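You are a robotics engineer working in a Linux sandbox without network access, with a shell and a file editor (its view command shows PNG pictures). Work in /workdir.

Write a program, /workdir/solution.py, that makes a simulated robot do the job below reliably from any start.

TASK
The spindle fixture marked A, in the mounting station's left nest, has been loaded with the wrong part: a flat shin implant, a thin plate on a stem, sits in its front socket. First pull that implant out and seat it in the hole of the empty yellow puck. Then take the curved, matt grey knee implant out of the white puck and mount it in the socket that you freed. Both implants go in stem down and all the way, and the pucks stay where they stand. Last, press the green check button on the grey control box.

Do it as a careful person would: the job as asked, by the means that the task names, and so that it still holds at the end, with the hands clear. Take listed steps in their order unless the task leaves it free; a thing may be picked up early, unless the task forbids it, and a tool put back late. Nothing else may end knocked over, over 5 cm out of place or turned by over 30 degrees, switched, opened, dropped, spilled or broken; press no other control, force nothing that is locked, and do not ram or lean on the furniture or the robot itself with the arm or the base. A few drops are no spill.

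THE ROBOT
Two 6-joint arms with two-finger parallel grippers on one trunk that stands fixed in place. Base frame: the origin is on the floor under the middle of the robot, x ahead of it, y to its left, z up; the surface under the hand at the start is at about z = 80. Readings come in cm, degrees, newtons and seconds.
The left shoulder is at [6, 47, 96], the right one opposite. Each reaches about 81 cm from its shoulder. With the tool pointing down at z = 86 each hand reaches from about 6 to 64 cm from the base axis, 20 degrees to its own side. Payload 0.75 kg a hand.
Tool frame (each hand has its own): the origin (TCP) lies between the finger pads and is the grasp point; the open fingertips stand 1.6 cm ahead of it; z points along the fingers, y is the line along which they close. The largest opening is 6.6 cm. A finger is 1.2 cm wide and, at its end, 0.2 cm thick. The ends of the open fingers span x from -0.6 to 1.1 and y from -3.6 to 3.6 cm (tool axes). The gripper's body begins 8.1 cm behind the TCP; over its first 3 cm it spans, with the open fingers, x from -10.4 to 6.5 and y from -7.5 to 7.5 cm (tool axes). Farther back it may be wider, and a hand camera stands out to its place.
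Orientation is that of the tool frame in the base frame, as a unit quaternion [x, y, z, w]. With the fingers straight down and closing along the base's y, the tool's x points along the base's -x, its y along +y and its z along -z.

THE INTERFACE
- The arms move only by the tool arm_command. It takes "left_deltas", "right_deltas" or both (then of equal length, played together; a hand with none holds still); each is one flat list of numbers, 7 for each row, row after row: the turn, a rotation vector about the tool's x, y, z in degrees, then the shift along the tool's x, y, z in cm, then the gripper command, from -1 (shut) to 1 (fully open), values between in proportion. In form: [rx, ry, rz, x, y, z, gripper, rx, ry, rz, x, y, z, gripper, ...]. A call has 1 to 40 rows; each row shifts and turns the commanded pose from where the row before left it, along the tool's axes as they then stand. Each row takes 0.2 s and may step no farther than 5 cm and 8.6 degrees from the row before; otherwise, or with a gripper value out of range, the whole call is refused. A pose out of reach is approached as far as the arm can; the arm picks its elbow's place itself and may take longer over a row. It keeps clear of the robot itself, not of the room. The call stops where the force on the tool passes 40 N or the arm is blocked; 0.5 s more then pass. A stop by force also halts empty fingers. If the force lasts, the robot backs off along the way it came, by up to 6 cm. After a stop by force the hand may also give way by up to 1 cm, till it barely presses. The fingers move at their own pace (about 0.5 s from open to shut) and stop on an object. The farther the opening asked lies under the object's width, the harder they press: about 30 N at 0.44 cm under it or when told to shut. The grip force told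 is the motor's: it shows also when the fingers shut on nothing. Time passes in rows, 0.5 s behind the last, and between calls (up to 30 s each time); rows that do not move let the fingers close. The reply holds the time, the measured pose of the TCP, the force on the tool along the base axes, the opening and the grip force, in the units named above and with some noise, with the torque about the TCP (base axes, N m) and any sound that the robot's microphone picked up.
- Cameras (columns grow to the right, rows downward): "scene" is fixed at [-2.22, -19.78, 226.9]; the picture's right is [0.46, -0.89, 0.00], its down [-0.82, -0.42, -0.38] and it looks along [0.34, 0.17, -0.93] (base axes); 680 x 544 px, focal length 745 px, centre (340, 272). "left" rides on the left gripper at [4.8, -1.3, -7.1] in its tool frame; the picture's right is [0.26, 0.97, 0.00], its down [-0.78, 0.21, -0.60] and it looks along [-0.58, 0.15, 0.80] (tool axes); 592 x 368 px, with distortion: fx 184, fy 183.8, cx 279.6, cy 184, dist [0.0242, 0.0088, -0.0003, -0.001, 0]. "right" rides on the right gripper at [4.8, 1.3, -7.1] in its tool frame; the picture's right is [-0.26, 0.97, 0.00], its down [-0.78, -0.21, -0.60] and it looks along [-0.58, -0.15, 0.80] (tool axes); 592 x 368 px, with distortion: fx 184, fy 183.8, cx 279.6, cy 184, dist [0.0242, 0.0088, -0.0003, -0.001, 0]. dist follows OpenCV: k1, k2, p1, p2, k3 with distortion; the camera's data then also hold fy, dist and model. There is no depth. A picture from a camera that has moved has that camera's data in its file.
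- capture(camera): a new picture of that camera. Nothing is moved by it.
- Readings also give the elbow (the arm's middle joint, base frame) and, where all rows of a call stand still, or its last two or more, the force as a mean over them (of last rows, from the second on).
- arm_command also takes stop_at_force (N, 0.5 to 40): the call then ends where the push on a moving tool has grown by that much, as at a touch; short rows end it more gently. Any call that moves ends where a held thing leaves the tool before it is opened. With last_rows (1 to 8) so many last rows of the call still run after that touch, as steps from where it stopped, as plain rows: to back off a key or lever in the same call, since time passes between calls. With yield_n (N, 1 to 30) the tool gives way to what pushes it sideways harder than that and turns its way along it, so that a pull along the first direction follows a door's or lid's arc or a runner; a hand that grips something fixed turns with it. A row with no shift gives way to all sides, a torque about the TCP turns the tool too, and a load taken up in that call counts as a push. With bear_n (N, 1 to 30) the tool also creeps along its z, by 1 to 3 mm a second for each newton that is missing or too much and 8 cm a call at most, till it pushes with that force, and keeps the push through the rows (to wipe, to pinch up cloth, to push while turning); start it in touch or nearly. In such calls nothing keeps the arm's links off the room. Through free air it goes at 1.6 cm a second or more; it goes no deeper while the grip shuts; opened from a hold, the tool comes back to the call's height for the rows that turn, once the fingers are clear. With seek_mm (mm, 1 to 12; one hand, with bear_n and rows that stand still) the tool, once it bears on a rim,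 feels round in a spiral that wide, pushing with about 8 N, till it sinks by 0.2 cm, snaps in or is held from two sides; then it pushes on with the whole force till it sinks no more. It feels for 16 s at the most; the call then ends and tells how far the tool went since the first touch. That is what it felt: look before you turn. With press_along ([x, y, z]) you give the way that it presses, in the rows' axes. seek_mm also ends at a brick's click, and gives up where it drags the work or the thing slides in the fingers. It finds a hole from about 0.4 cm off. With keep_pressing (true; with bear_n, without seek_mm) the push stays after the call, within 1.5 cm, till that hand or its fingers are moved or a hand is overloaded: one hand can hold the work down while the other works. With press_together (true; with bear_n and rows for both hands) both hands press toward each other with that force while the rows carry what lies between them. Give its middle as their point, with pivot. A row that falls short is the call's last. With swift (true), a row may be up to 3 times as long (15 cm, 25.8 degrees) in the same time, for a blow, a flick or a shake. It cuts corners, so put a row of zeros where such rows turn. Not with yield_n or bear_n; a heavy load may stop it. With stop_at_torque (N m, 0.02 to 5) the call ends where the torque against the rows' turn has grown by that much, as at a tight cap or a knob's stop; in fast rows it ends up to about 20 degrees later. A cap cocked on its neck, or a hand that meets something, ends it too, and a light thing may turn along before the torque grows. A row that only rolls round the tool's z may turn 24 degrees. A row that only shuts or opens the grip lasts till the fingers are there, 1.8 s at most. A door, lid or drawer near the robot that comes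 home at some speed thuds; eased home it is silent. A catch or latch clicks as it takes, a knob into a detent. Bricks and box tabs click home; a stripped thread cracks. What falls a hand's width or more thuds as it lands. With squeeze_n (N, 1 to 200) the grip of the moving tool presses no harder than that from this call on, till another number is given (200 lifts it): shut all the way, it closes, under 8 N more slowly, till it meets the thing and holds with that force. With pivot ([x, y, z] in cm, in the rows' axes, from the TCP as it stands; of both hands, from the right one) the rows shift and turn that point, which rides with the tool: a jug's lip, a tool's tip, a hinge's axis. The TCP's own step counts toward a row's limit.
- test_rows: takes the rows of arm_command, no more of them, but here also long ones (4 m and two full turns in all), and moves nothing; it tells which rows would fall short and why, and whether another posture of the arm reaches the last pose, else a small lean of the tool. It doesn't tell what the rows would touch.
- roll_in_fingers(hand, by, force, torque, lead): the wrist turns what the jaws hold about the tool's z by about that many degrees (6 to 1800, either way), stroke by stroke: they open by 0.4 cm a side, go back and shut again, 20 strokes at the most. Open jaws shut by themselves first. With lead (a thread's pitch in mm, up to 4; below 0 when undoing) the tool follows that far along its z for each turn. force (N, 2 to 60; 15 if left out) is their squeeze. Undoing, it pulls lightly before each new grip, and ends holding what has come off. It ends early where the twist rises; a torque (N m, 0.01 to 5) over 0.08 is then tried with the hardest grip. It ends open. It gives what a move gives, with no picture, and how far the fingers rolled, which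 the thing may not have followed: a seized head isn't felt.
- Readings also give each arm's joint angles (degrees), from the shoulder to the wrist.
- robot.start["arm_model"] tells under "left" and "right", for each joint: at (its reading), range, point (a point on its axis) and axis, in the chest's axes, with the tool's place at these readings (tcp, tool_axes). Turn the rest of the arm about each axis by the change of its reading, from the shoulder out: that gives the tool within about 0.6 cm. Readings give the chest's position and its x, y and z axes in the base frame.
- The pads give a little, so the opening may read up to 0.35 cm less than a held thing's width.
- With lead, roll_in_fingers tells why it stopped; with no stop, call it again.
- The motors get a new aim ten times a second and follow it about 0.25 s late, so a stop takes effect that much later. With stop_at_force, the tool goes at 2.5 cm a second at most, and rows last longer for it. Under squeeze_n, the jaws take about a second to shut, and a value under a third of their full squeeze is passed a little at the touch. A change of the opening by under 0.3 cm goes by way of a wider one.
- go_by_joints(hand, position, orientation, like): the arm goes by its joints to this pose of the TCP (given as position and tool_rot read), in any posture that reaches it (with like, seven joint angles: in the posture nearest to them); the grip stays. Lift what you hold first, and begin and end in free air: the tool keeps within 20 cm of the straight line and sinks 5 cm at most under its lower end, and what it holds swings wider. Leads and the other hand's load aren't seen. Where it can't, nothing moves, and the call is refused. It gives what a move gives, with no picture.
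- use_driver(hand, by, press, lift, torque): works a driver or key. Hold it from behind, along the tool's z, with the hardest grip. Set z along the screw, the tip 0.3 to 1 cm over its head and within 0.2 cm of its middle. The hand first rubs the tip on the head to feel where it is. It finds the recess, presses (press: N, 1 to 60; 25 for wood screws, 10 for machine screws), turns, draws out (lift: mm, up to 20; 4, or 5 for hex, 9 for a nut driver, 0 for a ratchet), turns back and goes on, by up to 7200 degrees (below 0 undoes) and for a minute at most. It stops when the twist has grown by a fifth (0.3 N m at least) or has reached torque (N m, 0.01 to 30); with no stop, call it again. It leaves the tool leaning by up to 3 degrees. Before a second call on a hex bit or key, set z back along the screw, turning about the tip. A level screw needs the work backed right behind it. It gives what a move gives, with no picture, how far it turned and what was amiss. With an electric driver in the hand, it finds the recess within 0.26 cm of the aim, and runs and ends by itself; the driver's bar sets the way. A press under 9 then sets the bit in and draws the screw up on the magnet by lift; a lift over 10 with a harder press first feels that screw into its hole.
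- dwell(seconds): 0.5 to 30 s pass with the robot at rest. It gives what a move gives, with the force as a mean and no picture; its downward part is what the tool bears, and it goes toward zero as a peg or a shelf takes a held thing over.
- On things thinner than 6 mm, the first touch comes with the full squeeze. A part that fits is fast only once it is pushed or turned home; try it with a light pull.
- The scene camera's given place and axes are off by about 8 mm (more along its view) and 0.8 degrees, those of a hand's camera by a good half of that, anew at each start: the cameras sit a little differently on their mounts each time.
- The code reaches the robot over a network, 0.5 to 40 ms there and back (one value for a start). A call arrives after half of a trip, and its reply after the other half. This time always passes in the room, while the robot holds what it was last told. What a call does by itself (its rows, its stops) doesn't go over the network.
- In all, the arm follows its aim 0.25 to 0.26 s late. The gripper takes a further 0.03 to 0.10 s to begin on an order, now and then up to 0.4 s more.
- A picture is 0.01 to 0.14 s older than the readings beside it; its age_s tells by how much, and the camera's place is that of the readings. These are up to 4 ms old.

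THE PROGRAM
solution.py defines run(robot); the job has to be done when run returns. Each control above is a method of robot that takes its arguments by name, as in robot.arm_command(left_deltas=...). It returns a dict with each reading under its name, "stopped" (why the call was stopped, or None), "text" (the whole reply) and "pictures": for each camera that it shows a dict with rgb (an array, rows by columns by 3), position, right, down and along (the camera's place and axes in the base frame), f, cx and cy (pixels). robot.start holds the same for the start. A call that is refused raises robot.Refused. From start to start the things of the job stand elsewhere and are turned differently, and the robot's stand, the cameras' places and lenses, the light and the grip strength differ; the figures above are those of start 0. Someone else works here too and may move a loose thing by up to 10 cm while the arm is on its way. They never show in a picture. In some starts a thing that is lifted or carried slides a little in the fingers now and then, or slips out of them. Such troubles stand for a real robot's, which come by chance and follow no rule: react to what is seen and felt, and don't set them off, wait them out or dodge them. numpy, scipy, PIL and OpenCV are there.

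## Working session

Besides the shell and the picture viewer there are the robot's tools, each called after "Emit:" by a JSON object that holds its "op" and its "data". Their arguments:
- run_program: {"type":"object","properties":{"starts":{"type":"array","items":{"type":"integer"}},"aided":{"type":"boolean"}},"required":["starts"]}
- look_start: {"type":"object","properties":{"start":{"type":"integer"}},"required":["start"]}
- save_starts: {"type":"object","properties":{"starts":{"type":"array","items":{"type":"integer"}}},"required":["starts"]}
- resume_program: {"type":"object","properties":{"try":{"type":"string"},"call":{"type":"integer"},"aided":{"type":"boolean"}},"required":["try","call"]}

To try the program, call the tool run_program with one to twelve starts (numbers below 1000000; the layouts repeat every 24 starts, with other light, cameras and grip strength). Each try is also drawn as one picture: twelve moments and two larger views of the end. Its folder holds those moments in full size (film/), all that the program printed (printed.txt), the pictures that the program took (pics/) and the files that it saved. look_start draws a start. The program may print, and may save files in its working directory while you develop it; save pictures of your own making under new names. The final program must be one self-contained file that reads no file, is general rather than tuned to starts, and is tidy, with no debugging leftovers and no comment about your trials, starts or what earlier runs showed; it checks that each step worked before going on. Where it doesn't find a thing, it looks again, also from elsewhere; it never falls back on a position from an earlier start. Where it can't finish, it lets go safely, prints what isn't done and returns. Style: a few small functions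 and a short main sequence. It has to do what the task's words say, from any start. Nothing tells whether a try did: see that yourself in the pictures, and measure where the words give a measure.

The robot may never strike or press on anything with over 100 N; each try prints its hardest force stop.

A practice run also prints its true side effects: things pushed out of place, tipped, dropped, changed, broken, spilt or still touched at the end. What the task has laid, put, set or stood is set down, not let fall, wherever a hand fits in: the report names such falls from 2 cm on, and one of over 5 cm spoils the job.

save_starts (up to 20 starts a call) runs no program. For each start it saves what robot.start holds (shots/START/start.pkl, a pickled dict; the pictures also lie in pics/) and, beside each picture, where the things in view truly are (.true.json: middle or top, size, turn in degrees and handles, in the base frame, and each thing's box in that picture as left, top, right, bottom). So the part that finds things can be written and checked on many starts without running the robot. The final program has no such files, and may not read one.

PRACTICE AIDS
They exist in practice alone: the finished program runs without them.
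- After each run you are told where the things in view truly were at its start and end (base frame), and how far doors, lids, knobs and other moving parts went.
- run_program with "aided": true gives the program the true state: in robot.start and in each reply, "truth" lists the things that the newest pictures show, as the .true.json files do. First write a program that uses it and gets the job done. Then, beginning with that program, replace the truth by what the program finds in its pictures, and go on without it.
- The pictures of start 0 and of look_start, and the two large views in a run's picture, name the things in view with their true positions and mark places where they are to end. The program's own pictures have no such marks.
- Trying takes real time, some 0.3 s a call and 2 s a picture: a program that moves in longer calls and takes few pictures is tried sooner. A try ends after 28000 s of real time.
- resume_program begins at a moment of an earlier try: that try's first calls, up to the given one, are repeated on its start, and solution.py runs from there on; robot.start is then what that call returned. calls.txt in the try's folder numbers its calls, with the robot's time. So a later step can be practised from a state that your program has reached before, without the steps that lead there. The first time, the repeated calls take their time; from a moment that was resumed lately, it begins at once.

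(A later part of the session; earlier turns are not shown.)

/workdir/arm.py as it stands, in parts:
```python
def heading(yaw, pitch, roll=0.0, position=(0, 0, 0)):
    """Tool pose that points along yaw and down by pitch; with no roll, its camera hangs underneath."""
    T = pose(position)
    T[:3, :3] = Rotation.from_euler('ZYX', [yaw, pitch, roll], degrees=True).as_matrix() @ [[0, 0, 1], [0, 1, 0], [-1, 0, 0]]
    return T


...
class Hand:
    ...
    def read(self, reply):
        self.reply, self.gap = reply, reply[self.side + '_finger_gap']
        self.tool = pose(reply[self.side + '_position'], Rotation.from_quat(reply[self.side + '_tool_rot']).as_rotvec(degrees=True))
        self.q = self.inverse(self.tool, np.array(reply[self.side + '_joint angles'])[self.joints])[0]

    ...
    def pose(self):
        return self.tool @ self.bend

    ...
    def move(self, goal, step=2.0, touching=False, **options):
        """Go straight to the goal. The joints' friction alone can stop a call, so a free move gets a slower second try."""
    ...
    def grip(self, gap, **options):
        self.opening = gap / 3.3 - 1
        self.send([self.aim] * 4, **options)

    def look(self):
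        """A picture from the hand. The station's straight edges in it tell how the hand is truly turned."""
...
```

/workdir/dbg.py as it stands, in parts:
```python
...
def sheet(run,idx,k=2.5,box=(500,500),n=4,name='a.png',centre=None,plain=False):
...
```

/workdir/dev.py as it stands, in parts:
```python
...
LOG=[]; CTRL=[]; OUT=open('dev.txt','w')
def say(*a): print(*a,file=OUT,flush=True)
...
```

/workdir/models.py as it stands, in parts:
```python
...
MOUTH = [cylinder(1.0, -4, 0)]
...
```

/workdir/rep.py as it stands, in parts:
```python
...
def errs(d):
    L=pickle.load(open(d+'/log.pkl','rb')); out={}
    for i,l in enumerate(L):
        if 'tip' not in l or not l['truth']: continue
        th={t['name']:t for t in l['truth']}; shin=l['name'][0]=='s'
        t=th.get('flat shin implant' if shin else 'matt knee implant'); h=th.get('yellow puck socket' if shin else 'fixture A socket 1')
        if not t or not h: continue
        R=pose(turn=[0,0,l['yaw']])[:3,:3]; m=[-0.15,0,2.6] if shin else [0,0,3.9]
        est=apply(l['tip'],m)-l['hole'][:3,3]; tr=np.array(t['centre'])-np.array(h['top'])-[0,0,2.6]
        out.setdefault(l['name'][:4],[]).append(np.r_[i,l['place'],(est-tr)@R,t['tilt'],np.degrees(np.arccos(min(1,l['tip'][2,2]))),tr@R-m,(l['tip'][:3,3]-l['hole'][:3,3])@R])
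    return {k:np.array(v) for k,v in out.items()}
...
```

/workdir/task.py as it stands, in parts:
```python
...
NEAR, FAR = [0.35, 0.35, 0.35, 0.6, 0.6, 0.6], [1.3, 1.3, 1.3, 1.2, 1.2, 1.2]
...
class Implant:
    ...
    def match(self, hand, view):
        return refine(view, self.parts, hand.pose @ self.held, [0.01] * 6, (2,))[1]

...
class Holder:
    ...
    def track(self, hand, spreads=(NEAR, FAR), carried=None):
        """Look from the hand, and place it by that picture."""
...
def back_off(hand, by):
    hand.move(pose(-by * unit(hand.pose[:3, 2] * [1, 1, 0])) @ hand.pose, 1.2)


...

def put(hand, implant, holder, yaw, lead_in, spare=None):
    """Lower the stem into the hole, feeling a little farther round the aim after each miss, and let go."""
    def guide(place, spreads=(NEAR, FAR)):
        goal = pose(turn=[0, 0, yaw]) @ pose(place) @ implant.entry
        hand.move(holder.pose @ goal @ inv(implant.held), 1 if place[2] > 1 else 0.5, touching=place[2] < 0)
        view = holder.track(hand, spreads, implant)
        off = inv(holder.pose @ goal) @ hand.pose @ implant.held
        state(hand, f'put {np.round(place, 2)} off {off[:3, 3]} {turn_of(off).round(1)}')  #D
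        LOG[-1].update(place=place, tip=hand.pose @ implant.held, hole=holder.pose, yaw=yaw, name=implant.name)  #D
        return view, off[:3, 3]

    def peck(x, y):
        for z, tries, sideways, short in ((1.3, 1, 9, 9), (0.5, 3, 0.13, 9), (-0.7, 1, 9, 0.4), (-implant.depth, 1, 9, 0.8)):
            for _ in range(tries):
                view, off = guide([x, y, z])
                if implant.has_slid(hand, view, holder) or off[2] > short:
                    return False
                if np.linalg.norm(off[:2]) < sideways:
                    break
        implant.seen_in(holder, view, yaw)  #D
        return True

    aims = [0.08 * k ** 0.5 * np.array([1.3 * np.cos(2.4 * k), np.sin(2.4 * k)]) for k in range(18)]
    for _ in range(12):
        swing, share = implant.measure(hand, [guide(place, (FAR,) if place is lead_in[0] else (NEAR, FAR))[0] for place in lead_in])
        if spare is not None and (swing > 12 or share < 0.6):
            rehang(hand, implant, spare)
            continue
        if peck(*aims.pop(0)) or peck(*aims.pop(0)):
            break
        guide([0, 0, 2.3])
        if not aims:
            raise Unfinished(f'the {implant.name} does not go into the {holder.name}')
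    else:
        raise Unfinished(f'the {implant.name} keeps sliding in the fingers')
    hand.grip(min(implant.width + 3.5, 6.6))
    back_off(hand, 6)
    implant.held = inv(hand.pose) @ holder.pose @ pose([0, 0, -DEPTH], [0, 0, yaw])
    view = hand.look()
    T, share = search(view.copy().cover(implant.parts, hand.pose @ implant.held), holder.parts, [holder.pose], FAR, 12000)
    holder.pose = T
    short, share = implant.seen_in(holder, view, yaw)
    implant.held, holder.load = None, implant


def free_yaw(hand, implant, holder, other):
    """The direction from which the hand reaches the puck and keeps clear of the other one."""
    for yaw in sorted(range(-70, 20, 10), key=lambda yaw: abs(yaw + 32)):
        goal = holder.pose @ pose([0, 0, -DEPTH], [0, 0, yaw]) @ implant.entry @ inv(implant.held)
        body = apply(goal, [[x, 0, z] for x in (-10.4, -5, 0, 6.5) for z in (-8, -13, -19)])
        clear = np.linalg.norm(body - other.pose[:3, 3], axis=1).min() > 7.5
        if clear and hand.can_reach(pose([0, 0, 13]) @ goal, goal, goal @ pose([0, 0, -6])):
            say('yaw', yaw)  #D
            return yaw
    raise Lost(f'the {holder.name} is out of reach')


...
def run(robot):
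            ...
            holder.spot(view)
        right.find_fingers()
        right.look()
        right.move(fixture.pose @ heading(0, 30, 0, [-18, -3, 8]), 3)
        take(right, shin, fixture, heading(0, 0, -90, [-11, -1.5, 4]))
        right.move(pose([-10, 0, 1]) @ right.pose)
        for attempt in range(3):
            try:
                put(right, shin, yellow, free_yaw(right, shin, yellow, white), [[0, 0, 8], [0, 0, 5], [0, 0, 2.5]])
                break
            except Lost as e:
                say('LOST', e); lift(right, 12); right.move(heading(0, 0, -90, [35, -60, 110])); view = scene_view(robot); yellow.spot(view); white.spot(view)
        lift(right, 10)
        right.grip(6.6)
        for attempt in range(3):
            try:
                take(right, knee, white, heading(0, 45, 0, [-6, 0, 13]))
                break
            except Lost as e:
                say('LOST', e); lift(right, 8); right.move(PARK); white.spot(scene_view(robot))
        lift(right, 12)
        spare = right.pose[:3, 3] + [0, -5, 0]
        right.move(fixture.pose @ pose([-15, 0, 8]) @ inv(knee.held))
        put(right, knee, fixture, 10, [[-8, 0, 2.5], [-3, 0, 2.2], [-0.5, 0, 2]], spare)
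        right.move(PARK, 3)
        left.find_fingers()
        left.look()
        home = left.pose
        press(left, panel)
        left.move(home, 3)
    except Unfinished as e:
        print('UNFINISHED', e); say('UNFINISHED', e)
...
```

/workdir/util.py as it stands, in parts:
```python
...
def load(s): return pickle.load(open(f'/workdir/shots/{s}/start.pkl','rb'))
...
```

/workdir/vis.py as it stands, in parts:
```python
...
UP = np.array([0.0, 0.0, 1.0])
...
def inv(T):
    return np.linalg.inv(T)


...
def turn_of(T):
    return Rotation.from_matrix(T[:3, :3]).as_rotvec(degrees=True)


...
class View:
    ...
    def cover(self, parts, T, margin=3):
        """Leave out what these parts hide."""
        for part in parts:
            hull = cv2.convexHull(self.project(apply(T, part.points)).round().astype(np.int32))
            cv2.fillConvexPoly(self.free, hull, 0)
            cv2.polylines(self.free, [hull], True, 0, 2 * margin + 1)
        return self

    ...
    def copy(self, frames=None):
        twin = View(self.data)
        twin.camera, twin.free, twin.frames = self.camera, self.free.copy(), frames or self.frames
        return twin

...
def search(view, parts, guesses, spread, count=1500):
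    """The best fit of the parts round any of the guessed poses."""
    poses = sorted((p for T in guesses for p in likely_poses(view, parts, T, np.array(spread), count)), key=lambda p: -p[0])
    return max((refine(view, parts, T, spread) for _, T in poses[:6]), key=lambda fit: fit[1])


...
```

```bash
cd /workdir && python - <<'EOF'
s=open('rep.py').read()
s=s.replace("out={}\n","out={}; FX=[t for l in L if l['truth'] for t in l['truth'] if t['name']=='fixture A socket 1'][:1]\n",1).replace("th={t['name']:t for t in l['truth']}","th={t['name']:t for t in FX+l['truth']}")
open('rep.py','w').write(s)
EOF
python - <<'EOF'
import sys; sys.argv=['','x']
from rep import *
e=errs('runs/023_start12')
for r in e['knee']:
    if r[3]<1: print(int(r[0]),r[1:4],'err',r[4:7],'tilt',r[7:9],'true',r[9:12],'est',r[12:15])
L=pickle.load(open('runs/023_start12/log.pkl','rb'))
print([(i,l.get('place')) for i,l in enumerate(L)][8:40])
EOF
```

```text
32 [0.  0.  0.5] err [0.03 0.17 0.1 ] tilt [1.   0.08] true [ 0.08 -0.12  0.6 ] est [0.11 0.05 0.7 ]
33 [ 0.   0.  -0.7] err [0.05 0.2  0.13] tilt [1.   1.16] true [ 0.1  -0.02  0.  ] est [0.23 0.17 0.13]
35 [-0.08  0.05  0.5 ] err [0.06 0.14 0.09] tilt [2.   0.09] true [-0.02 -0.1   0.4 ] est [0.04 0.05 0.49]
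36 [-0.08  0.05 -0.7 ] err [-0.    0.14  0.12] tilt [1.  0.7] true [-0.1   0.02  0.  ] est [-0.05  0.16  0.12]
42 [ 0.01 -0.11  0.5 ] err [-0.01  0.16  0.07] tilt [0.   0.36] true [ 0.05 -0.31  0.6 ] est [ 0.04 -0.13  0.67]
43 [ 0.01 -0.11 -0.7 ] err [-0.1   0.22  0.07] tilt [0.   0.87] true [ 0.16 -0.23  0.  ] est [ 0.12 -0.    0.07]
45 [0.11 0.11 0.5 ] err [-0.05  0.17  0.11] tilt [0.  0.2] true [ 0.2  -0.03  0.6 ] est [0.16 0.13 0.71]
46 [ 0.11  0.11 -0.7 ] err [-0.02  0.16  0.09] tilt [1.   0.89] true [0.21 0.06 0.  ] est [0.25 0.2  0.09]
52 [-0.2  -0.03  0.5 ] err [0.01 0.02 0.09] tilt [1.   0.02] true [-0.13 -0.18  0.5 ] est [-0.12 -0.16  0.59]
53 [-0.2  -0.03  0.5 ] err [ 0.03 -0.05  0.15] tilt [1.   0.18] true [-0.2   0.03  0.2 ] est [-0.15 -0.02  0.35]
54 [-0.2  -0.03 -0.7 ] err [0.03 0.01 0.13] tilt [1.   0.85] true [-0.2   0.03  0.  ] est [-0.11  0.03  0.13]
56 [ 0.2 -0.1  0.5] err [ 0.08 -0.02  0.16] tilt [0.   0.36] true [ 0.2  -0.03  0.5 ] est [ 0.3  -0.05  0.66]
57 [ 0.2 -0.1 -0.7] err [ 0.04 -0.07  0.09] tilt [0.   0.76] true [ 0.2  -0.03  0.  ] est [ 0.29 -0.1   0.09]
63 [-0.07  0.19  0.5 ] err [0.33 0.08 0.24] tilt [4.   0.16] true [-0.38  0.17  0.3 ] est [-0.06  0.24  0.54]
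64 [-0.07  0.19 -0.7 ] err [0.24 0.09 0.21] tilt [3.   0.78] true [-0.26  0.25  0.  ] est [0.03 0.34 0.22]
74 [0.28 0.08 0.5 ] err [-0.08  0.18  0.05] tilt [0.   0.01] true [ 0.38 -0.17  0.6 ] est [0.3  0.02 0.65]
75 [ 0.28  0.08 -0.7 ] err [0.01 0.24 0.08] tilt [1.   0.78] true [ 0.28 -0.15  0.  ] est [0.34 0.07 0.08]
77 [-0.29  0.09  0.5 ] err [0.01 0.19 0.05] tilt [0.   0.02] true [-0.21 -0.06  0.4 ] est [-0.21  0.13  0.45]
78 [-0.29  0.09 -0.7 ] err [-0.06  0.17  0.1 ] tilt [1.   0.81] true [-0.21 -0.06  0.  ] est [-0.22  0.11  0.1 ]
84 [ 0.14 -0.23  0.5 ] err [-0.03  0.01  0.14] tilt [0.   0.47] true [ 0.26 -0.25  0.4 ] est [ 0.26 -0.25  0.54]
85 [ 0.14 -0.23 -0.7 ] err [0.02 0.01 0.06] tilt [0.   0.43] true [ 0.16 -0.23  0.  ] est [ 0.21 -0.23  0.06]
87 [0.1  0.25 0.5 ] err [ 0.05 -0.04  0.03] tilt [0.   0.29] true [0.05 0.3  0.8 ] est [0.12 0.27 0.83]
88 [ 0.1   0.25 -0.7 ] err [ 0.03 -0.01  0.05] tilt [1.   0.46] true [0.03 0.2  0.  ] est [0.1  0.19 0.05]
94 [-0.31 -0.14  0.5 ] err [0.02 0.17 0.08] tilt [1.   0.11] true [-0.27 -0.36  0.5 ] est [-0.24 -0.19  0.58]
95 [-0.31 -0.14 -0.7 ] err [0.   0.18 0.08] tilt [1.   0.73] true [-0.27 -0.36  0.  ] est [-0.21 -0.18  0.08]
97 [ 0.37 -0.06  0.5 ] err [0.07 0.17 0.19] tilt [1.   0.23] true [ 0.36 -0.27  0.3 ] est [ 0.43 -0.11  0.49]
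98 [ 0.37 -0.06 -0.7 ] err [-0.02  0.21  0.11] tilt [0.   0.83] true [ 0.46 -0.28  0.  ] est [ 0.49 -0.06  0.11]
111 [-0.43  0.01  0.5 ] err [0.01 0.13 0.12] tilt [1.   0.38] true [-0.41 -0.03  0.4 ] est [-0.42  0.1   0.52]
112 [-0.43  0.01 -0.7 ] err [-0.02  0.09  0.08] tilt [1.   0.65] true [-0.49  0.09  0.  ] est [-0.48  0.2   0.08]
[(8, None), (9, None), (10, None), (11, [0, 0, 8]), (12, [0, 0, 5]), (13, [0, 0, 2.5]), (14, [np.float64(0.0), np.float64(0.0), 1.3]), (15, [np.float64(0.0), np.float64(0.0), 0.5]), (16, [np.float64(0.0), np.float64(0.0), -0.7]), (17, [np.float64(0.0), np.float64(0.0), -1.8]), (18, None), (19, None), (20, None), (21, None), (22, None), (23, None), (24, None), (25, None), (26, None), (27, None), (28, [-8, 0, 2.5]), (29, [-3, 0, 2.2]), (30, [-0.5, 0, 2]), (31, [np.float64(0.0), np.float64(0.0), 1.3]), (32, [np.float64(0.0), np.float64(0.0), 0.5]), (33, [np.float64(0.0), np.float64(0.0), -0.7]), (34, [np.float64(-0.07668894641628952), np.float64(0.05403705444409208), 1.3]), (35, [np.float64(-0.07668894641628952), np.float64(0.05403705444409208), 0.5]), (36, [np.float64(-0.07668894641628952), np.float64(0.05403705444409208), -0.7]), (37, [0, 0, 2.3]), (38, [-8, 0, 2.5]), (39, [-3, 0, 2.2])]
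```

```bash
cd /workdir && python - <<'EOF'
from dbg import *
sheet('023_start12',[30,40,50,18],k=3.2,box=(480,560),n=4,centre=[2,0,2.5])
EOF
```

```text
(no output)
```

View /workdir/mine/a.png

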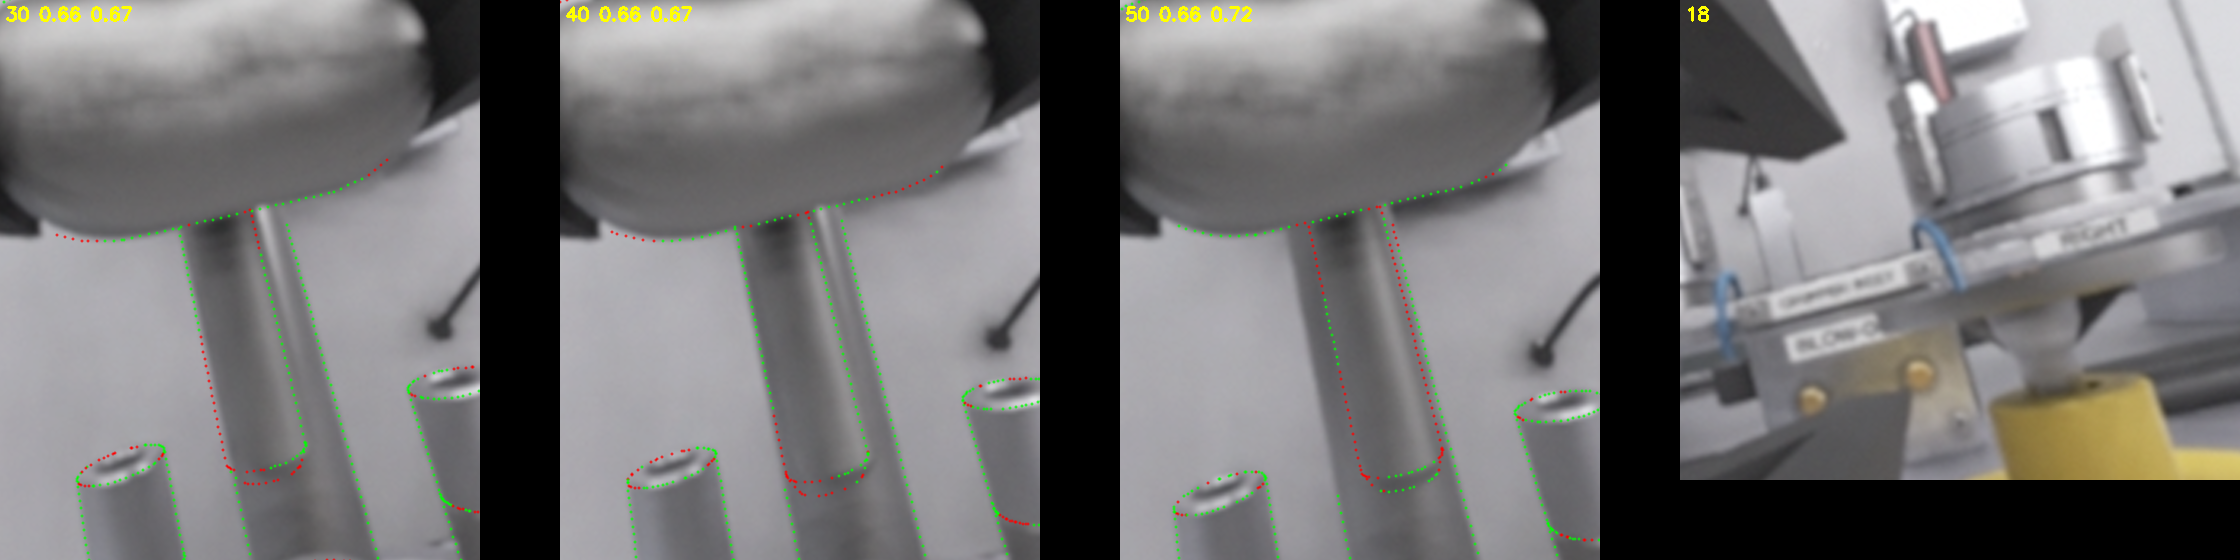

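```bash
cd /workdir && cp task.py task_v23.py && python - <<'EOF'
s=open('task_v23.py').read()
a=s.index('def put('); b=s.index('def free_yaw')
new='''def put(hand, implant, holder, yaw, lead_in, spare=None):
    shin=implant.width<1
    TH={}
    def frame(): return holder.pose @ pose(turn=[0, 0, yaw])
    def guide(place, turn=(0,0,0), spreads=(NEAR, FAR), step=None):
        goal = pose(place,turn)
        hand.move(frame() @ goal @ inv(implant.held), step or (1 if place[2] > 1 else 0.5), touching=place[2] < 0)
        view = holder.track(hand, spreads, implant)
        tip = inv(frame()) @ hand.pose @ implant.held
        for l in LOG:
            for t in l['truth'] or []: TH[t['name']]=t
        t=TH['flat shin implant' if shin else 'matt knee implant']; h=TH['yellow puck socket' if shin else 'fixture A socket 1']
        tr=(np.array(t['centre'])-np.array(h['top'])-[0,0,2.6])@pose(turn=[0,0,yaw])[:3,:3]-tip[:3,:3]@([-0.15,0,2.6] if shin else [0,0,3.9])
        say('   go',np.round(place,2),'est',tip[:3,3],turn_of(tip).round(0),'true',tr,t['tilt'],np.round(hand.reply['right_force']).astype(int),h['top'][:2] if shin else '',round(implant.match(hand,view.copy().cover(MOUTH,holder.pose)),2))
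        return tip[:3, 3]
    def measure():
        views=[]
        for place in lead_in:
            hand.move(frame() @ pose(place) @ inv(implant.held), 2)
            views.append(holder.track(hand,(FAR,),implant) if shin else hand.look())
        implant.measure(hand, views)
        if not shin: guide([-3,0,2.4],spreads=(FAR,))
    d=np.array([1.,0,0]) if shin else np.array([0,1.,0]); e=np.array([0,1.,0]) if shin else np.array([1.,0,0])
    b=np.array([0.08,0.06,0]) if shin else np.zeros(3)
    trials=[(t,x) for t in (8,14) for x in (0,0.2,-0.2,0.35,-0.35)]+[(12,0)]*3
    for k,(tilt,err) in enumerate(trials):
        if k%2==0: measure()
        turn=np.cross(UP,d)*tilt; o=b+e*err
        say('TRIAL',implant.name,tilt,err)
        guide(o-0.4*d+[0,0,1.5],turn)
        guide(o-0.4*d+[0,0,0.6],turn)
        guide(o-0.4*d+[0,0,-0.5],turn)
        tip=guide(o+0.5*d+[0,0,-0.6],turn,step=0.2)
        tip=guide([*tip[:2],-1.0] if tip[2]<-0.25 else o+[0,0,-0.7],step=0.5)
        say('RESULT',implant.name,tilt,err,tip[2]<-0.4)
        if k>=len(trials)-3 and tip[2]<-0.4: break
        guide([*tip[:2],2.3])
    guide([*tip[:2],-implant.depth])
    hand.grip(min(implant.width + 3.5, 6.6))
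    back_off(hand, 6)
    hand.look()
    hand.move(frame()@heading(0,35,-90*shin)@pose([-1.5*shin,0,-9]) if shin else hand.pose); hand.look()
    implant.held, holder.load = None, implant


'''
s=s[:a]+new+s[b:]
s=s.replace("[[0, 0, 8], [0, 0, 5], [0, 0, 2.5]]","[[-2, 0, 5], [0, 1, 4], [0, 0, 2.5]]").replace("[[-8, 0, 2.5], [-3, 0, 2.2], [-0.5, 0, 2]]","[[-10, -7.5, 6], [-8, -6, 5.5], [-7, -5, 4]]")
open('task_exp3.py','w').write(s)
EOF
cat vis.py models.py arm.py dev.py task_exp3.py > solution.py
```

```text
(no output)
```

Emit:
{"op": "run_program", "data": {"starts": [12,16], "aided": true}}

```text
start 12: the program ran to its end; ended at 530 s after 421 calls; force stops 0; side effects: puck yellow was pushed out of place; picture: runs/024_start12/film.png
truly, at the start (base frame, cm): flat shin implant middle [69.3, -24.0, 105.6], turned -90.0 degrees; yellow puck socket top [42.0, -43.6, 82.0], turned 172.0 degrees; matt knee implant middle [44.0, -16.0, 85.9], turned -90.0 degrees; fixture A socket 1 top [69.5, -24.0, 103.0], turned -90.0 degrees; check button middle [61.7, 30.0, 86.8], slid to -0.0 (shut 0.0, open 0.5); emergency stop button middle [62.7, 47.8, 88.7], slid to 0.0 (shut 0.0, open 0.9); nest selector switch middle [62.0, 41.5, 87.1], turned to -40.0 degrees (shut -40.0, open 40.0); turn button middle [61.7, 35.5, 86.8], slid to -0.0 (shut 0.0, open 0.5)
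truly, at the end (base frame, cm): flat shin implant middle [46.9, -47.5, 84.6], turned -136.0 degrees; yellow puck socket top [46.9, -47.6, 82.0], turned 172.0 degrees; matt knee implant middle [69.4, -23.9, 106.9], turned -80.0 degrees; check button middle [61.7, 30.0, 86.8], slid to -0.0 (shut 0.0, open 0.5); carrier puck middle [46.9, -47.6, 82.3], turned 172.0 degrees; emergency stop button middle [62.7, 47.8, 88.7], slid to 0.0 (shut 0.0, open 0.9); nest selector switch middle [62.0, 41.5, 87.1], turned to -40.0 degrees (shut -40.0, open 40.0); turn button middle [61.7, 35.5, 86.8], slid to -0.0 (shut 0.0, open 0.5)
truly, parts that move: check button slides from 0 (shut) to 5 (open) mm: -0 at the start, -0 to 5 on the way, -0 at the end; emergency stop button slides from 0 (shut) to 9 (open) mm: 0 at the start, 0 to 0 on the way, 0 at the end; nest selector switch turns from -40 (shut) to 40 (open) degrees: -40 at the start, -40 to -40 on the way, -40 at the end; turn button slides from 0 (shut) to 5 (open) mm: -0 at the start, -0 to -0 on the way, -0 at the end; left turning nest turns from 0 (shut) to 360 (open) degrees: -0 at the start, -0.2 to -0 on the way, -0.2 at the end; right turning nest turns from 0 (shut) to 360 (open) degrees: 0 at the start, 0 to 0 on the way, 0 at the end; middle table drawer slides from 0 (shut) to 380 (open) mm: 0 at the start, 0 to 0 on the way, 0 at the end; hold-down plate slides from 0 (shut) to 80 (open) mm: -0 at the start, -0 to -0 on the way, -0 at the end

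start 16: the program crashed; ended at 247 s after 203 calls; force stops 0; side effects: puck yellow was pushed out of place; tibial is still touched; casting is still touched; picture: runs/024_start16/film.png
truly, at the start (base frame, cm): flat shin implant middle [69.4, -19.0, 105.6], turned -90.0 degrees; yellow puck socket top [43.1, -23.4, 82.0], turned -32.0 degrees; matt knee implant middle [44.0, -11.0, 85.9], turned -90.0 degrees; check button middle [61.7, 35.0, 86.8], slid to -0.0 (shut 0.0, open 0.5); emergency stop button middle [62.7, 52.8, 88.7], slid to 0.0 (shut 0.0, open 0.9); nest selector switch middle [62.0, 46.5, 87.1], turned to -40.0 degrees (shut -40.0, open 40.0); turn button middle [61.7, 40.5, 86.8], slid to -0.0 (shut 0.0, open 0.5); carrier puck middle [43.1, -23.4, 82.3], turned -32.0 degrees
truly, at the end (base frame, cm): flat shin implant middle [49.0, -23.7, 88.6], turned -124.0 degrees; matt knee implant middle [44.7, -10.8, 85.9], turned -146.0 degrees; fixture A socket 1 top [69.5, -19.0, 103.0], turned -90.0 degrees; check button middle [61.7, 35.0, 86.8], slid to -0.0 (shut 0.0, open 0.5); carrier puck middle [48.6, -24.7, 82.3], turned -33.0 degrees; carrier puck middle [44.7, -11.0, 82.3], turned -93.0 degrees; catch tray middle [60.5, -20.0, 80.7], turned -90.0 degrees; middle table drawer middle [47.0, -24.3, 66.5], slid to 0.0 (shut 0.0, open 38.0); left turning nest middle [75.0, -19.0, 95.9], turned to -0.0 degrees (shut 0.0, open 360.0); catch tray middle [60.5, -52.0, 80.7], turned -90.0 degrees; right turning nest middle [75.0, -51.0, 95.9], turned to 0.0 degrees (shut 0.0, open 360.0); spindle fixture middle [75.0, -19.0, 119.0], turned -90.0 degrees; socket tray middle [66.5, 14.0, 81.7], turned -90.0 degrees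; emergency stop button middle [62.7, 52.8, 88.7], slid to 0.0 (shut 0.0, open 0.9); nest selector switch middle [62.0, 46.5, 87.1], turned to -40.0 degrees (shut -40.0, open 40.0); turn button middle [61.7, 40.5, 86.8], slid to -0.0 (shut 0.0, open 0.5)
truly, parts that move: check button slides from 0 (shut) to 5 (open) mm: -0 at the start, -0 to -0 on the way, -0 at the end; emergency stop button slides from 0 (shut) to 9 (open) mm: 0 at the start, 0 to 0 on the way, 0 at the end; nest selector switch turns from -40 (shut) to 40 (open) degrees: -40 at the start, -40 to -40 on the way, -40 at the end; turn button slides from 0 (shut) to 5 (open) mm: -0 at the start, -0 to -0 on the way, -0 at the end; left turning nest turns from 0 (shut) to 360 (open) degrees: -0 at the start, -0 to -0 on the way, -0 at the end; right turning nest turns from 0 (shut) to 360 (open) degrees: 0 at the start, 0 to 0 on the way, 0 at the end; middle table drawer slides from 0 (shut) to 380 (open) mm: 0 at the start, 0 to 0 on the way, 0 at the end; hold-down plate slides from 0 (shut) to 80 (open) mm: -0 at the start, -0 to -0 on the way, -0 at the end
Traceback (most recent call last):
  File "solution.py", line 772, in run
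    put(right, shin, yellow, free_yaw(right, shin, yellow, white), [[-2, 0, 5], [0, 1, 4], [0, 0, 2.5]])
    ~~~^^^^^^^^^^^^^^^^^^^^^^^^^^^^^^^^^^^^^^^^^^^^^^^^^^^^^^^^^^^^^^^^^^^^^^^^^^^^^^^^^^^^^^^^^^^^^^^^^
  File "solution.py", line 708, in put
    guide([*tip[:2],2.3])
    ~~~~~^^^^^^^^^^^^^^^^
  File "solution.py", line 678, in guide
    hand.move(frame() @ goal @ inv(implant.held), step or (1 if place[2] > 1 else 0.5), touching=place[2] < 0)
    ~~~~~~~~~^^^^^^^^^^^^^^^^^^^^^^^^^^^^^^^^^^^^^^^^^^^^^^^^^^^^^^^^^^^^^^^^^^^^^^^^^^^^^^^^^^^^^^^^^^^^^^^^^
  File "solution.py", line 463, in move
    if self.follow(path, touching, **options) or touching:
       ~~~~~~~~~~~^^^^^^^^^^^^^^^^^^^^^^^^^^^
  File "solution.py", line 445, in follow
    done = self.send(aims + aims[-1:], **options)
  File "solution.py", line 428, in send
    self.read(self.robot.arm_command(**self.rows(aims[first:first + 40]), **options))
              ~~~~~~~~~~~~~~~~~~~~~~^^^^^^^^^^^^^^^^^^^^^^^^^^^^^^^^^^^^^^^^^^^^^^^^
  File "solution.py", line 502, in g
    r=f(**kw); s.n+=1
Refused: row 1 steps farther than a row can; nothing moved
```

```bash
cd /workdir && cat > tr.py <<'EOF'
import sys,re
for run in sys.argv[1:]:
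    txt=open(f'runs/{run}/dev.txt').read().split('\n'); cur=[]
    for l in txt:
        if l.startswith('   go'): cur.append(l)
        if l.startswith('TRIAL'): cur=[]
        if l.startswith('MEAS') : print('   ',re.sub(' +',' ',l)[13:])
        if '!!' in l: print(l[:150])
        if l.startswith('RESULT'):
            f=lambda c:re.sub(' +',' ',re.search(r'true (\[.*?\] [\d.]+ \[.*?\])',c).group(1)).replace('[ ','[').replace(' ]',']')
            print(l[7:].replace(' implant',''),'|',' | '.join(f(c) for c in cur[2:5]), re.sub(r'.*\] (\[.*\]|) ',r'\1 ',cur[4]))
EOF
python tr.py 024_start12 024_start16
```

```text
    implant [0.06 0.04 0.05] [0.6 0.7 0.1] tip [-0. 0.1 0.03] 0.62 0.55
shin 8 0 True | [-0.19 -0.01 -0.1] 7 [0 1 12] | [-0.02 0.09 -0.7] 7 [-9 -5 7] | [-0.05 -0.09 -1.2] 0 [-6 -7 8] [42.7, -43.9] 0.61
shin 8 0.2 True | [-0.23 0.06 0.] 8 [-9 -6 14] | [-0.05 0.09 -0.9] 8 [-3 0 2] | [-0.05 -0.1 -1.4] 1 [-4 -4 8] [43.3, -44.2] 0.66
    implant [ 0.37 0.21 -0.04] [-0.7 1.2 -4.9] tip [ 0.15 0.11 -0.03] 0.62 0.64
shin 8 -0.2 True | [-0.52 -0.45 0.] 7 [-8 -5 14] | [-0.03 -0.15 -0.6] 7 [-9 -5 7] | [-0.01 -0.18 -1.1] 1 [-5 -4 8] [43.5, -44.5] 0.33
shin 8 0.35 False | [-0.41 0.2 0.] 7 [-11 -4 15] | [-0.17 0.21 0.] 7 [-11 -3 13] | [-0.05 0.24 0.] 1 [-7 -4 18] [44.1, -44.7] 0.41
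    implant [ 0.02 -0.02 0.08] [0.5 1. 2. ] tip [-0.03 0.04 0.06] 0.67 0.65
shin 8 -0.35 True | [-0.25 -0.28 0.] 7 [-6 -3 13] | [-0.02 -0.14 -0.6] 8 [-9 -3 6] | [-0.06 -0.08 -1.2] 0 [-5 -4 7] [44.5, -45.3] 0.44
shin 14 0 True | [-0.24 -0.02 -0.06] 13 [3 3 12] | [-0.06 0.01 -0.65] 14 [-11 -4 6] | [-0.02 0.06 -1.4] 0 [-5 -5 8] [44.8, -45.8] 0.45
    implant [0.08 0.03 0.04] [0.3 1.1 1.8] tip [0.02 0.08 0.02] 0.69 0.65
shin 14 0.2 True | [-0.31 0.09 -0.06] 13 [-9 -7 12] | [-0.1 0.11 -0.56] 13 [-11 -4 7] | [-0.09 0.03 -1.2] 1 [-7 -6 8] [45.4, -45.9] 0.66
shin 14 -0.2 True | [-0.19 -0.08 -0.06] 13 [-4 -4 11] | [-0.08 -0.13 -0.76] 13 [-6 0 5] | [0.04 -0.03 -1.4] 0 [-6 -4 8] [45.4, -46.5] 0.68
    implant [0.1 0.03 0.03] [0.2 1.1 1.4] tip [0.04 0.06 0.02] 0.69 0.68
shin 14 0.35 True | [-0.3 0.3 0.04] 13 [3 4 10] | [-0.12 -0.06 -0.66] 14 [-11 -3 6] | [-0.03 0.07 -1.3] 1 [-8 -6 8] [46.2, -46.7] 0.6
shin 14 -0.35 True | [-0.26 -0.39 0.14] 13 [-11 -5 13] | [-0.08 -0.13 -0.66] 14 [-11 -3 5] | [-0.11 0.03 -1.3] 1 [-6 -4 7] [46.5, -47.3] 0.67
    implant [ 0.16 0.1 -0.01] [-0.5 1.2 0.4] tip [ 0.06 0.06 -0.01] 0.75 0.75
shin 12 0 True | [-0.28 0.05 -0.08] 10 [-9 -4 10] | [-0.1 -0.07 -0.58] 11 [-11 -3 6] | [0.03 -0.03 -1.2] 1 [-8 -4 7] [46.9, -47.6] 0.7
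    implant [-0.02 -0.05 0.06] [ 0.3 -0.2 -0.4] tip [-0.01 -0.03 0.07] 0.82 0.75
knee 8 0 True | [0.07 -0.36 -0.06] 8 [7 4 8] | [-0.01 -0.05 -0.86] 8 [-3 -5 0] | [0.18 0.05 -1.8] 3 [22 12 -3]  0.6
knee 8 0.2 True | [0.09 -0.35 -0.06] 8 [8 5 7] | [0.13 -0.07 -0.06] 9 [-17 -12 -6] | [0.08 -0.03 -1.2] 4 [21 10 -3]  0.54
    implant [-0.02 -0.03 0.07] [ 0.7 2.6 -1.4] tip [-0.3 -0. -0.02] 0.77 0.71
knee 8 -0.2 True | [-0.2 -0.33 0.04] 9 [8 5 6] | [-0.06 0.07 -0.46] 8 [-7 -6 0] | [-0.02 0.09 -1.8] 1 [7 4 1]  0.73
knee 8 0.35 True | [0.25 -0.5 0.04] 9 [2 0 5] | [0.17 -0. -0.86] 10 [-18 -13 -6] | [0.17 0.06 -1.8] 5 [21 11 -4]  0.19
    implant [-0.03 -0.01 0.12] [ 0.2 6.3 -1.2] tip [-0.7 -0.03 -0.08] 0.79 0.73
knee 8 -0.35 False | [-0.35 -0.37 0.04] 8 [3 1 6] | [-0.4 -0.2 0.04] 9 [-6 -7 5] | [-0.2 -0.19 0.] 2 [10 6 6]  0.57
knee 14 0 True | [0.06 -0.23 0.02] 14 [4 3 5] | [-0.08 -0.13 -0.78] 14 [-5 -4 2] | [-0.08 0.01 -1.8] 1 [14 6 -9]  0.79
    implant [-0.06 -0.04 0.11] [ 0.3 5.7 -1.6] tip [-0.66 -0.06 -0.07] 0.79 0.74
knee 14 0.2 True | [0.27 -0.18 0.02] 14 [5 5 6] | [0.14 -0.08 -0.78] 15 [-10 -9 0] | [0.1 -0.02 -1.9] 5 [14 7 -9]  0.5
knee 14 -0.2 False | [-0.35 -0.39 0.12] 15 [6 5 6] | [-0.36 -0.33 0.13] 16 [-14 -11 4] | [-0.22 -0.28 0.] 4 [10 5 5]  0.27
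    implant [-0.03 -0.03 0.16] [-0.2 9.1 -0.7] tip [-1. -0.07 -0.11] 0.78 0.73
knee 14 0.35 False | [0.46 -0.45 0.13] 15 [7 3 6] | [0.26 -0.33 0.13] 15 [-8 -7 4] | [0.38 -0.3 0.] 1 [11 5 6]  0.6
knee 14 -0.35 True | [-0.37 -0.38 0.12] 14 [5 2 5] | [-0.44 -0.22 0.13] 15 [-12 -9 1] | [-0.32 0.01 -1.8] 2 [3 3 -1]  0.45
    implant [-0.05 -0.03 0.14] [-0.6 5. -0.3] tip [-0.57 -0.1 -0.03] 0.78 0.77
knee 12 0 True | [0.02 -0.44 -0.01] 12 [6 4 6] | [0.04 -0.05 -0.7] 12 [-18 -11 -4] | [0.03 -0.03 -1.8] 3 [19 10 -7]  0.64
   !! 419 arm_command ['heard: click']
    implant [ 0.06 -0.04 0.04] [ 0. 1.1 -0.4] tip [-0.05 -0.04 0.03] 0.77 0.76
shin 8 0 True | [-0.32 0.07 0.] 7 [-7 -9 10] | [-0.01 0.03 -0.6] 7 [-6 -9 6] | [0.06 -0.04 -1.] 1 [-4 -9 7] [43.7, -23.5] 0.64
shin 8 0.2 True | [-0.3 0.17 0.] 7 [-6 -12 11] | [0.01 0.05 -0.5] 7 [-8 -6 6] | [0.03 -0.03 -1.] 1 [-4 -7 7] [44.4, -23.3] 0.68
    implant [ 0.02 -0.04 0.07] [-0.2 0.9 1.1] tip [-0.03 -0.05 0.07] 0.78 0.75
shin 8 -0.2 True | [-0.26 -0.1 0.] 7 [4 3 8] | [0.01 -0.08 -0.6] 7 [-2 1 5] | [0.06 -0. -1.1] 1 [-4 -7 7] [44.8, -23.7] 0.42
shin 8 0.35 False | [-0.25 0.28 0.] 7 [-5 -10 11] | [0.43 0.52 0.1] 7 [-8 -5 10] | [0.42 0.46 0.] 2 [-3 -7 12] [44.9, -23.7] 0.52
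    implant [ 0.03 -0.05 0.04] [-0.2 0.8 2.5] tip [ 0.01 -0.04 0.04] 0.79 0.76
shin 8 -0.35 True | [-0.27 -0.23 0.] 7 [-3 -5 8] | [-0.01 -0.08 -0.59] 8 [-8 -7 6] | [0.06 -0.11 -1.1] 0 [-4 -8 6] [45.2, -24.2] 0.57
shin 14 0 True | [-0.39 0.02 -0.06] 13 [-8 -10 9] | [-0.07 -0.03 -0.56] 13 [-7 -9 6] | [0.04 -0. -1.1] 0 [-4 -6 6] [45.6, -24.3] 0.49
    implant [0.09 0.04 0.03] [-0.6 1.3 0.2] tip [-0.01 -0.01 0.03] 0.76 0.74
shin 14 0.2 True | [-0.29 0.11 0.04] 13 [-9 -10 10] | [-0.05 -0.15 -0.46] 13 [-10 -9 5] | [-0.08 -0.03 -1.1] 0 [-6 -10 8] [46.2, -24.5] 0.65
shin 14 -0.2 True | [-0.33 -0.07 0.03] 12 [-7 -11 7] | [-0.06 -0.13 -0.46] 13 [-8 -7 5] | [-0.06 -0.13 -1.1] 1 [-6 -8 6] [46.5, -24.9] 0.69
    implant [ 0.03 -0. 0.07] [ 0. 0.9 -0.1] tip [-0.05 -0. 0.06] 0.74 0.69
shin 14 0.35 True | [-0.2 0.23 0.14] 13 [0 2 9] | [-0.06 -0.02 -0.46] 14 [-1 0 5] | [0.1 0.02 -1.1] 0 [-6 -9 8] [47.1, -24.9] 0.47
shin 14 -0.35 False | [-0.23 -0.17 0.04] 13 [-8 -7 9] | [-0.08 -0.04 -0.56] 14 [-8 -8 6] | [-0.05 0.36 0.01] 2 [-7 -6 15] [47.8, -24.9] 0.57
    implant [ 0.02 -0.03 0.04] [-0. 0.9 0.2] tip [-0.05 -0.03 0.03] 0.72 0.74
shin 12 0 False | [-0.32 0.27 0.02] 11 [-10 -9 10] | [-0.09 0.2 0.12] 11 [-12 -9 10] | [0.27 1.45 1.02] 6 [-7 -6 17] [48.3, -24.7] 0.65
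shin 12 0 False | [-0.23 0.22 0.03] 11 [-3 -5 9] | [0.16 -0.01 0.12] 11 [-8 -7 10] | [0.4 1.39 1.42] 7 [-8 -10 20] [48.6, -24.7] 0.69
```

View /workdir/start0/pics/000_scene.png

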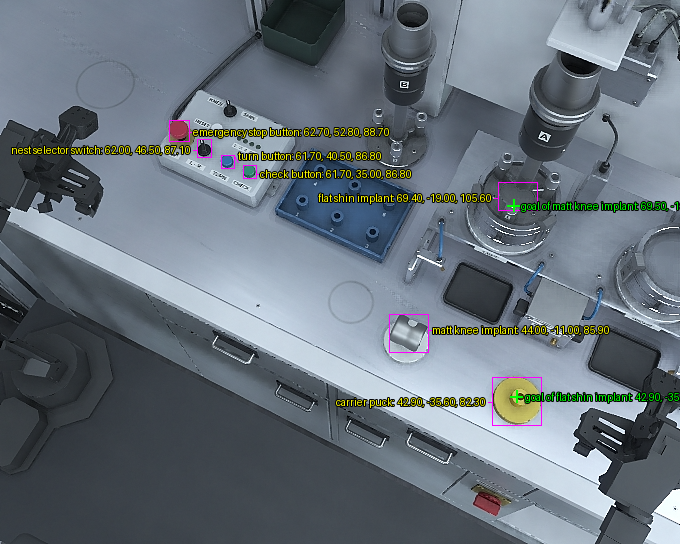

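```bash
cd /workdir && python - <<'EOF'
from dbg import *
L=pickle.load(open('runs/024_start12/log.pkl','rb'))
idx=[i for i,l in enumerate(L) if l['cam']=='right' and l.get('gap',0)>3.9 and l.get('gap',0)<4.2]; print(idx,len(L))
j=[i for i,l in enumerate(L) if l['cam']=='right' and l.get('gap',0)>6.5][-2:]; print(j)
sheet('024_start12',idx+j[:1],k=1.5,box=None,n=3)
EOF
```

```text
[95, 96] 204
[196, 197]
```

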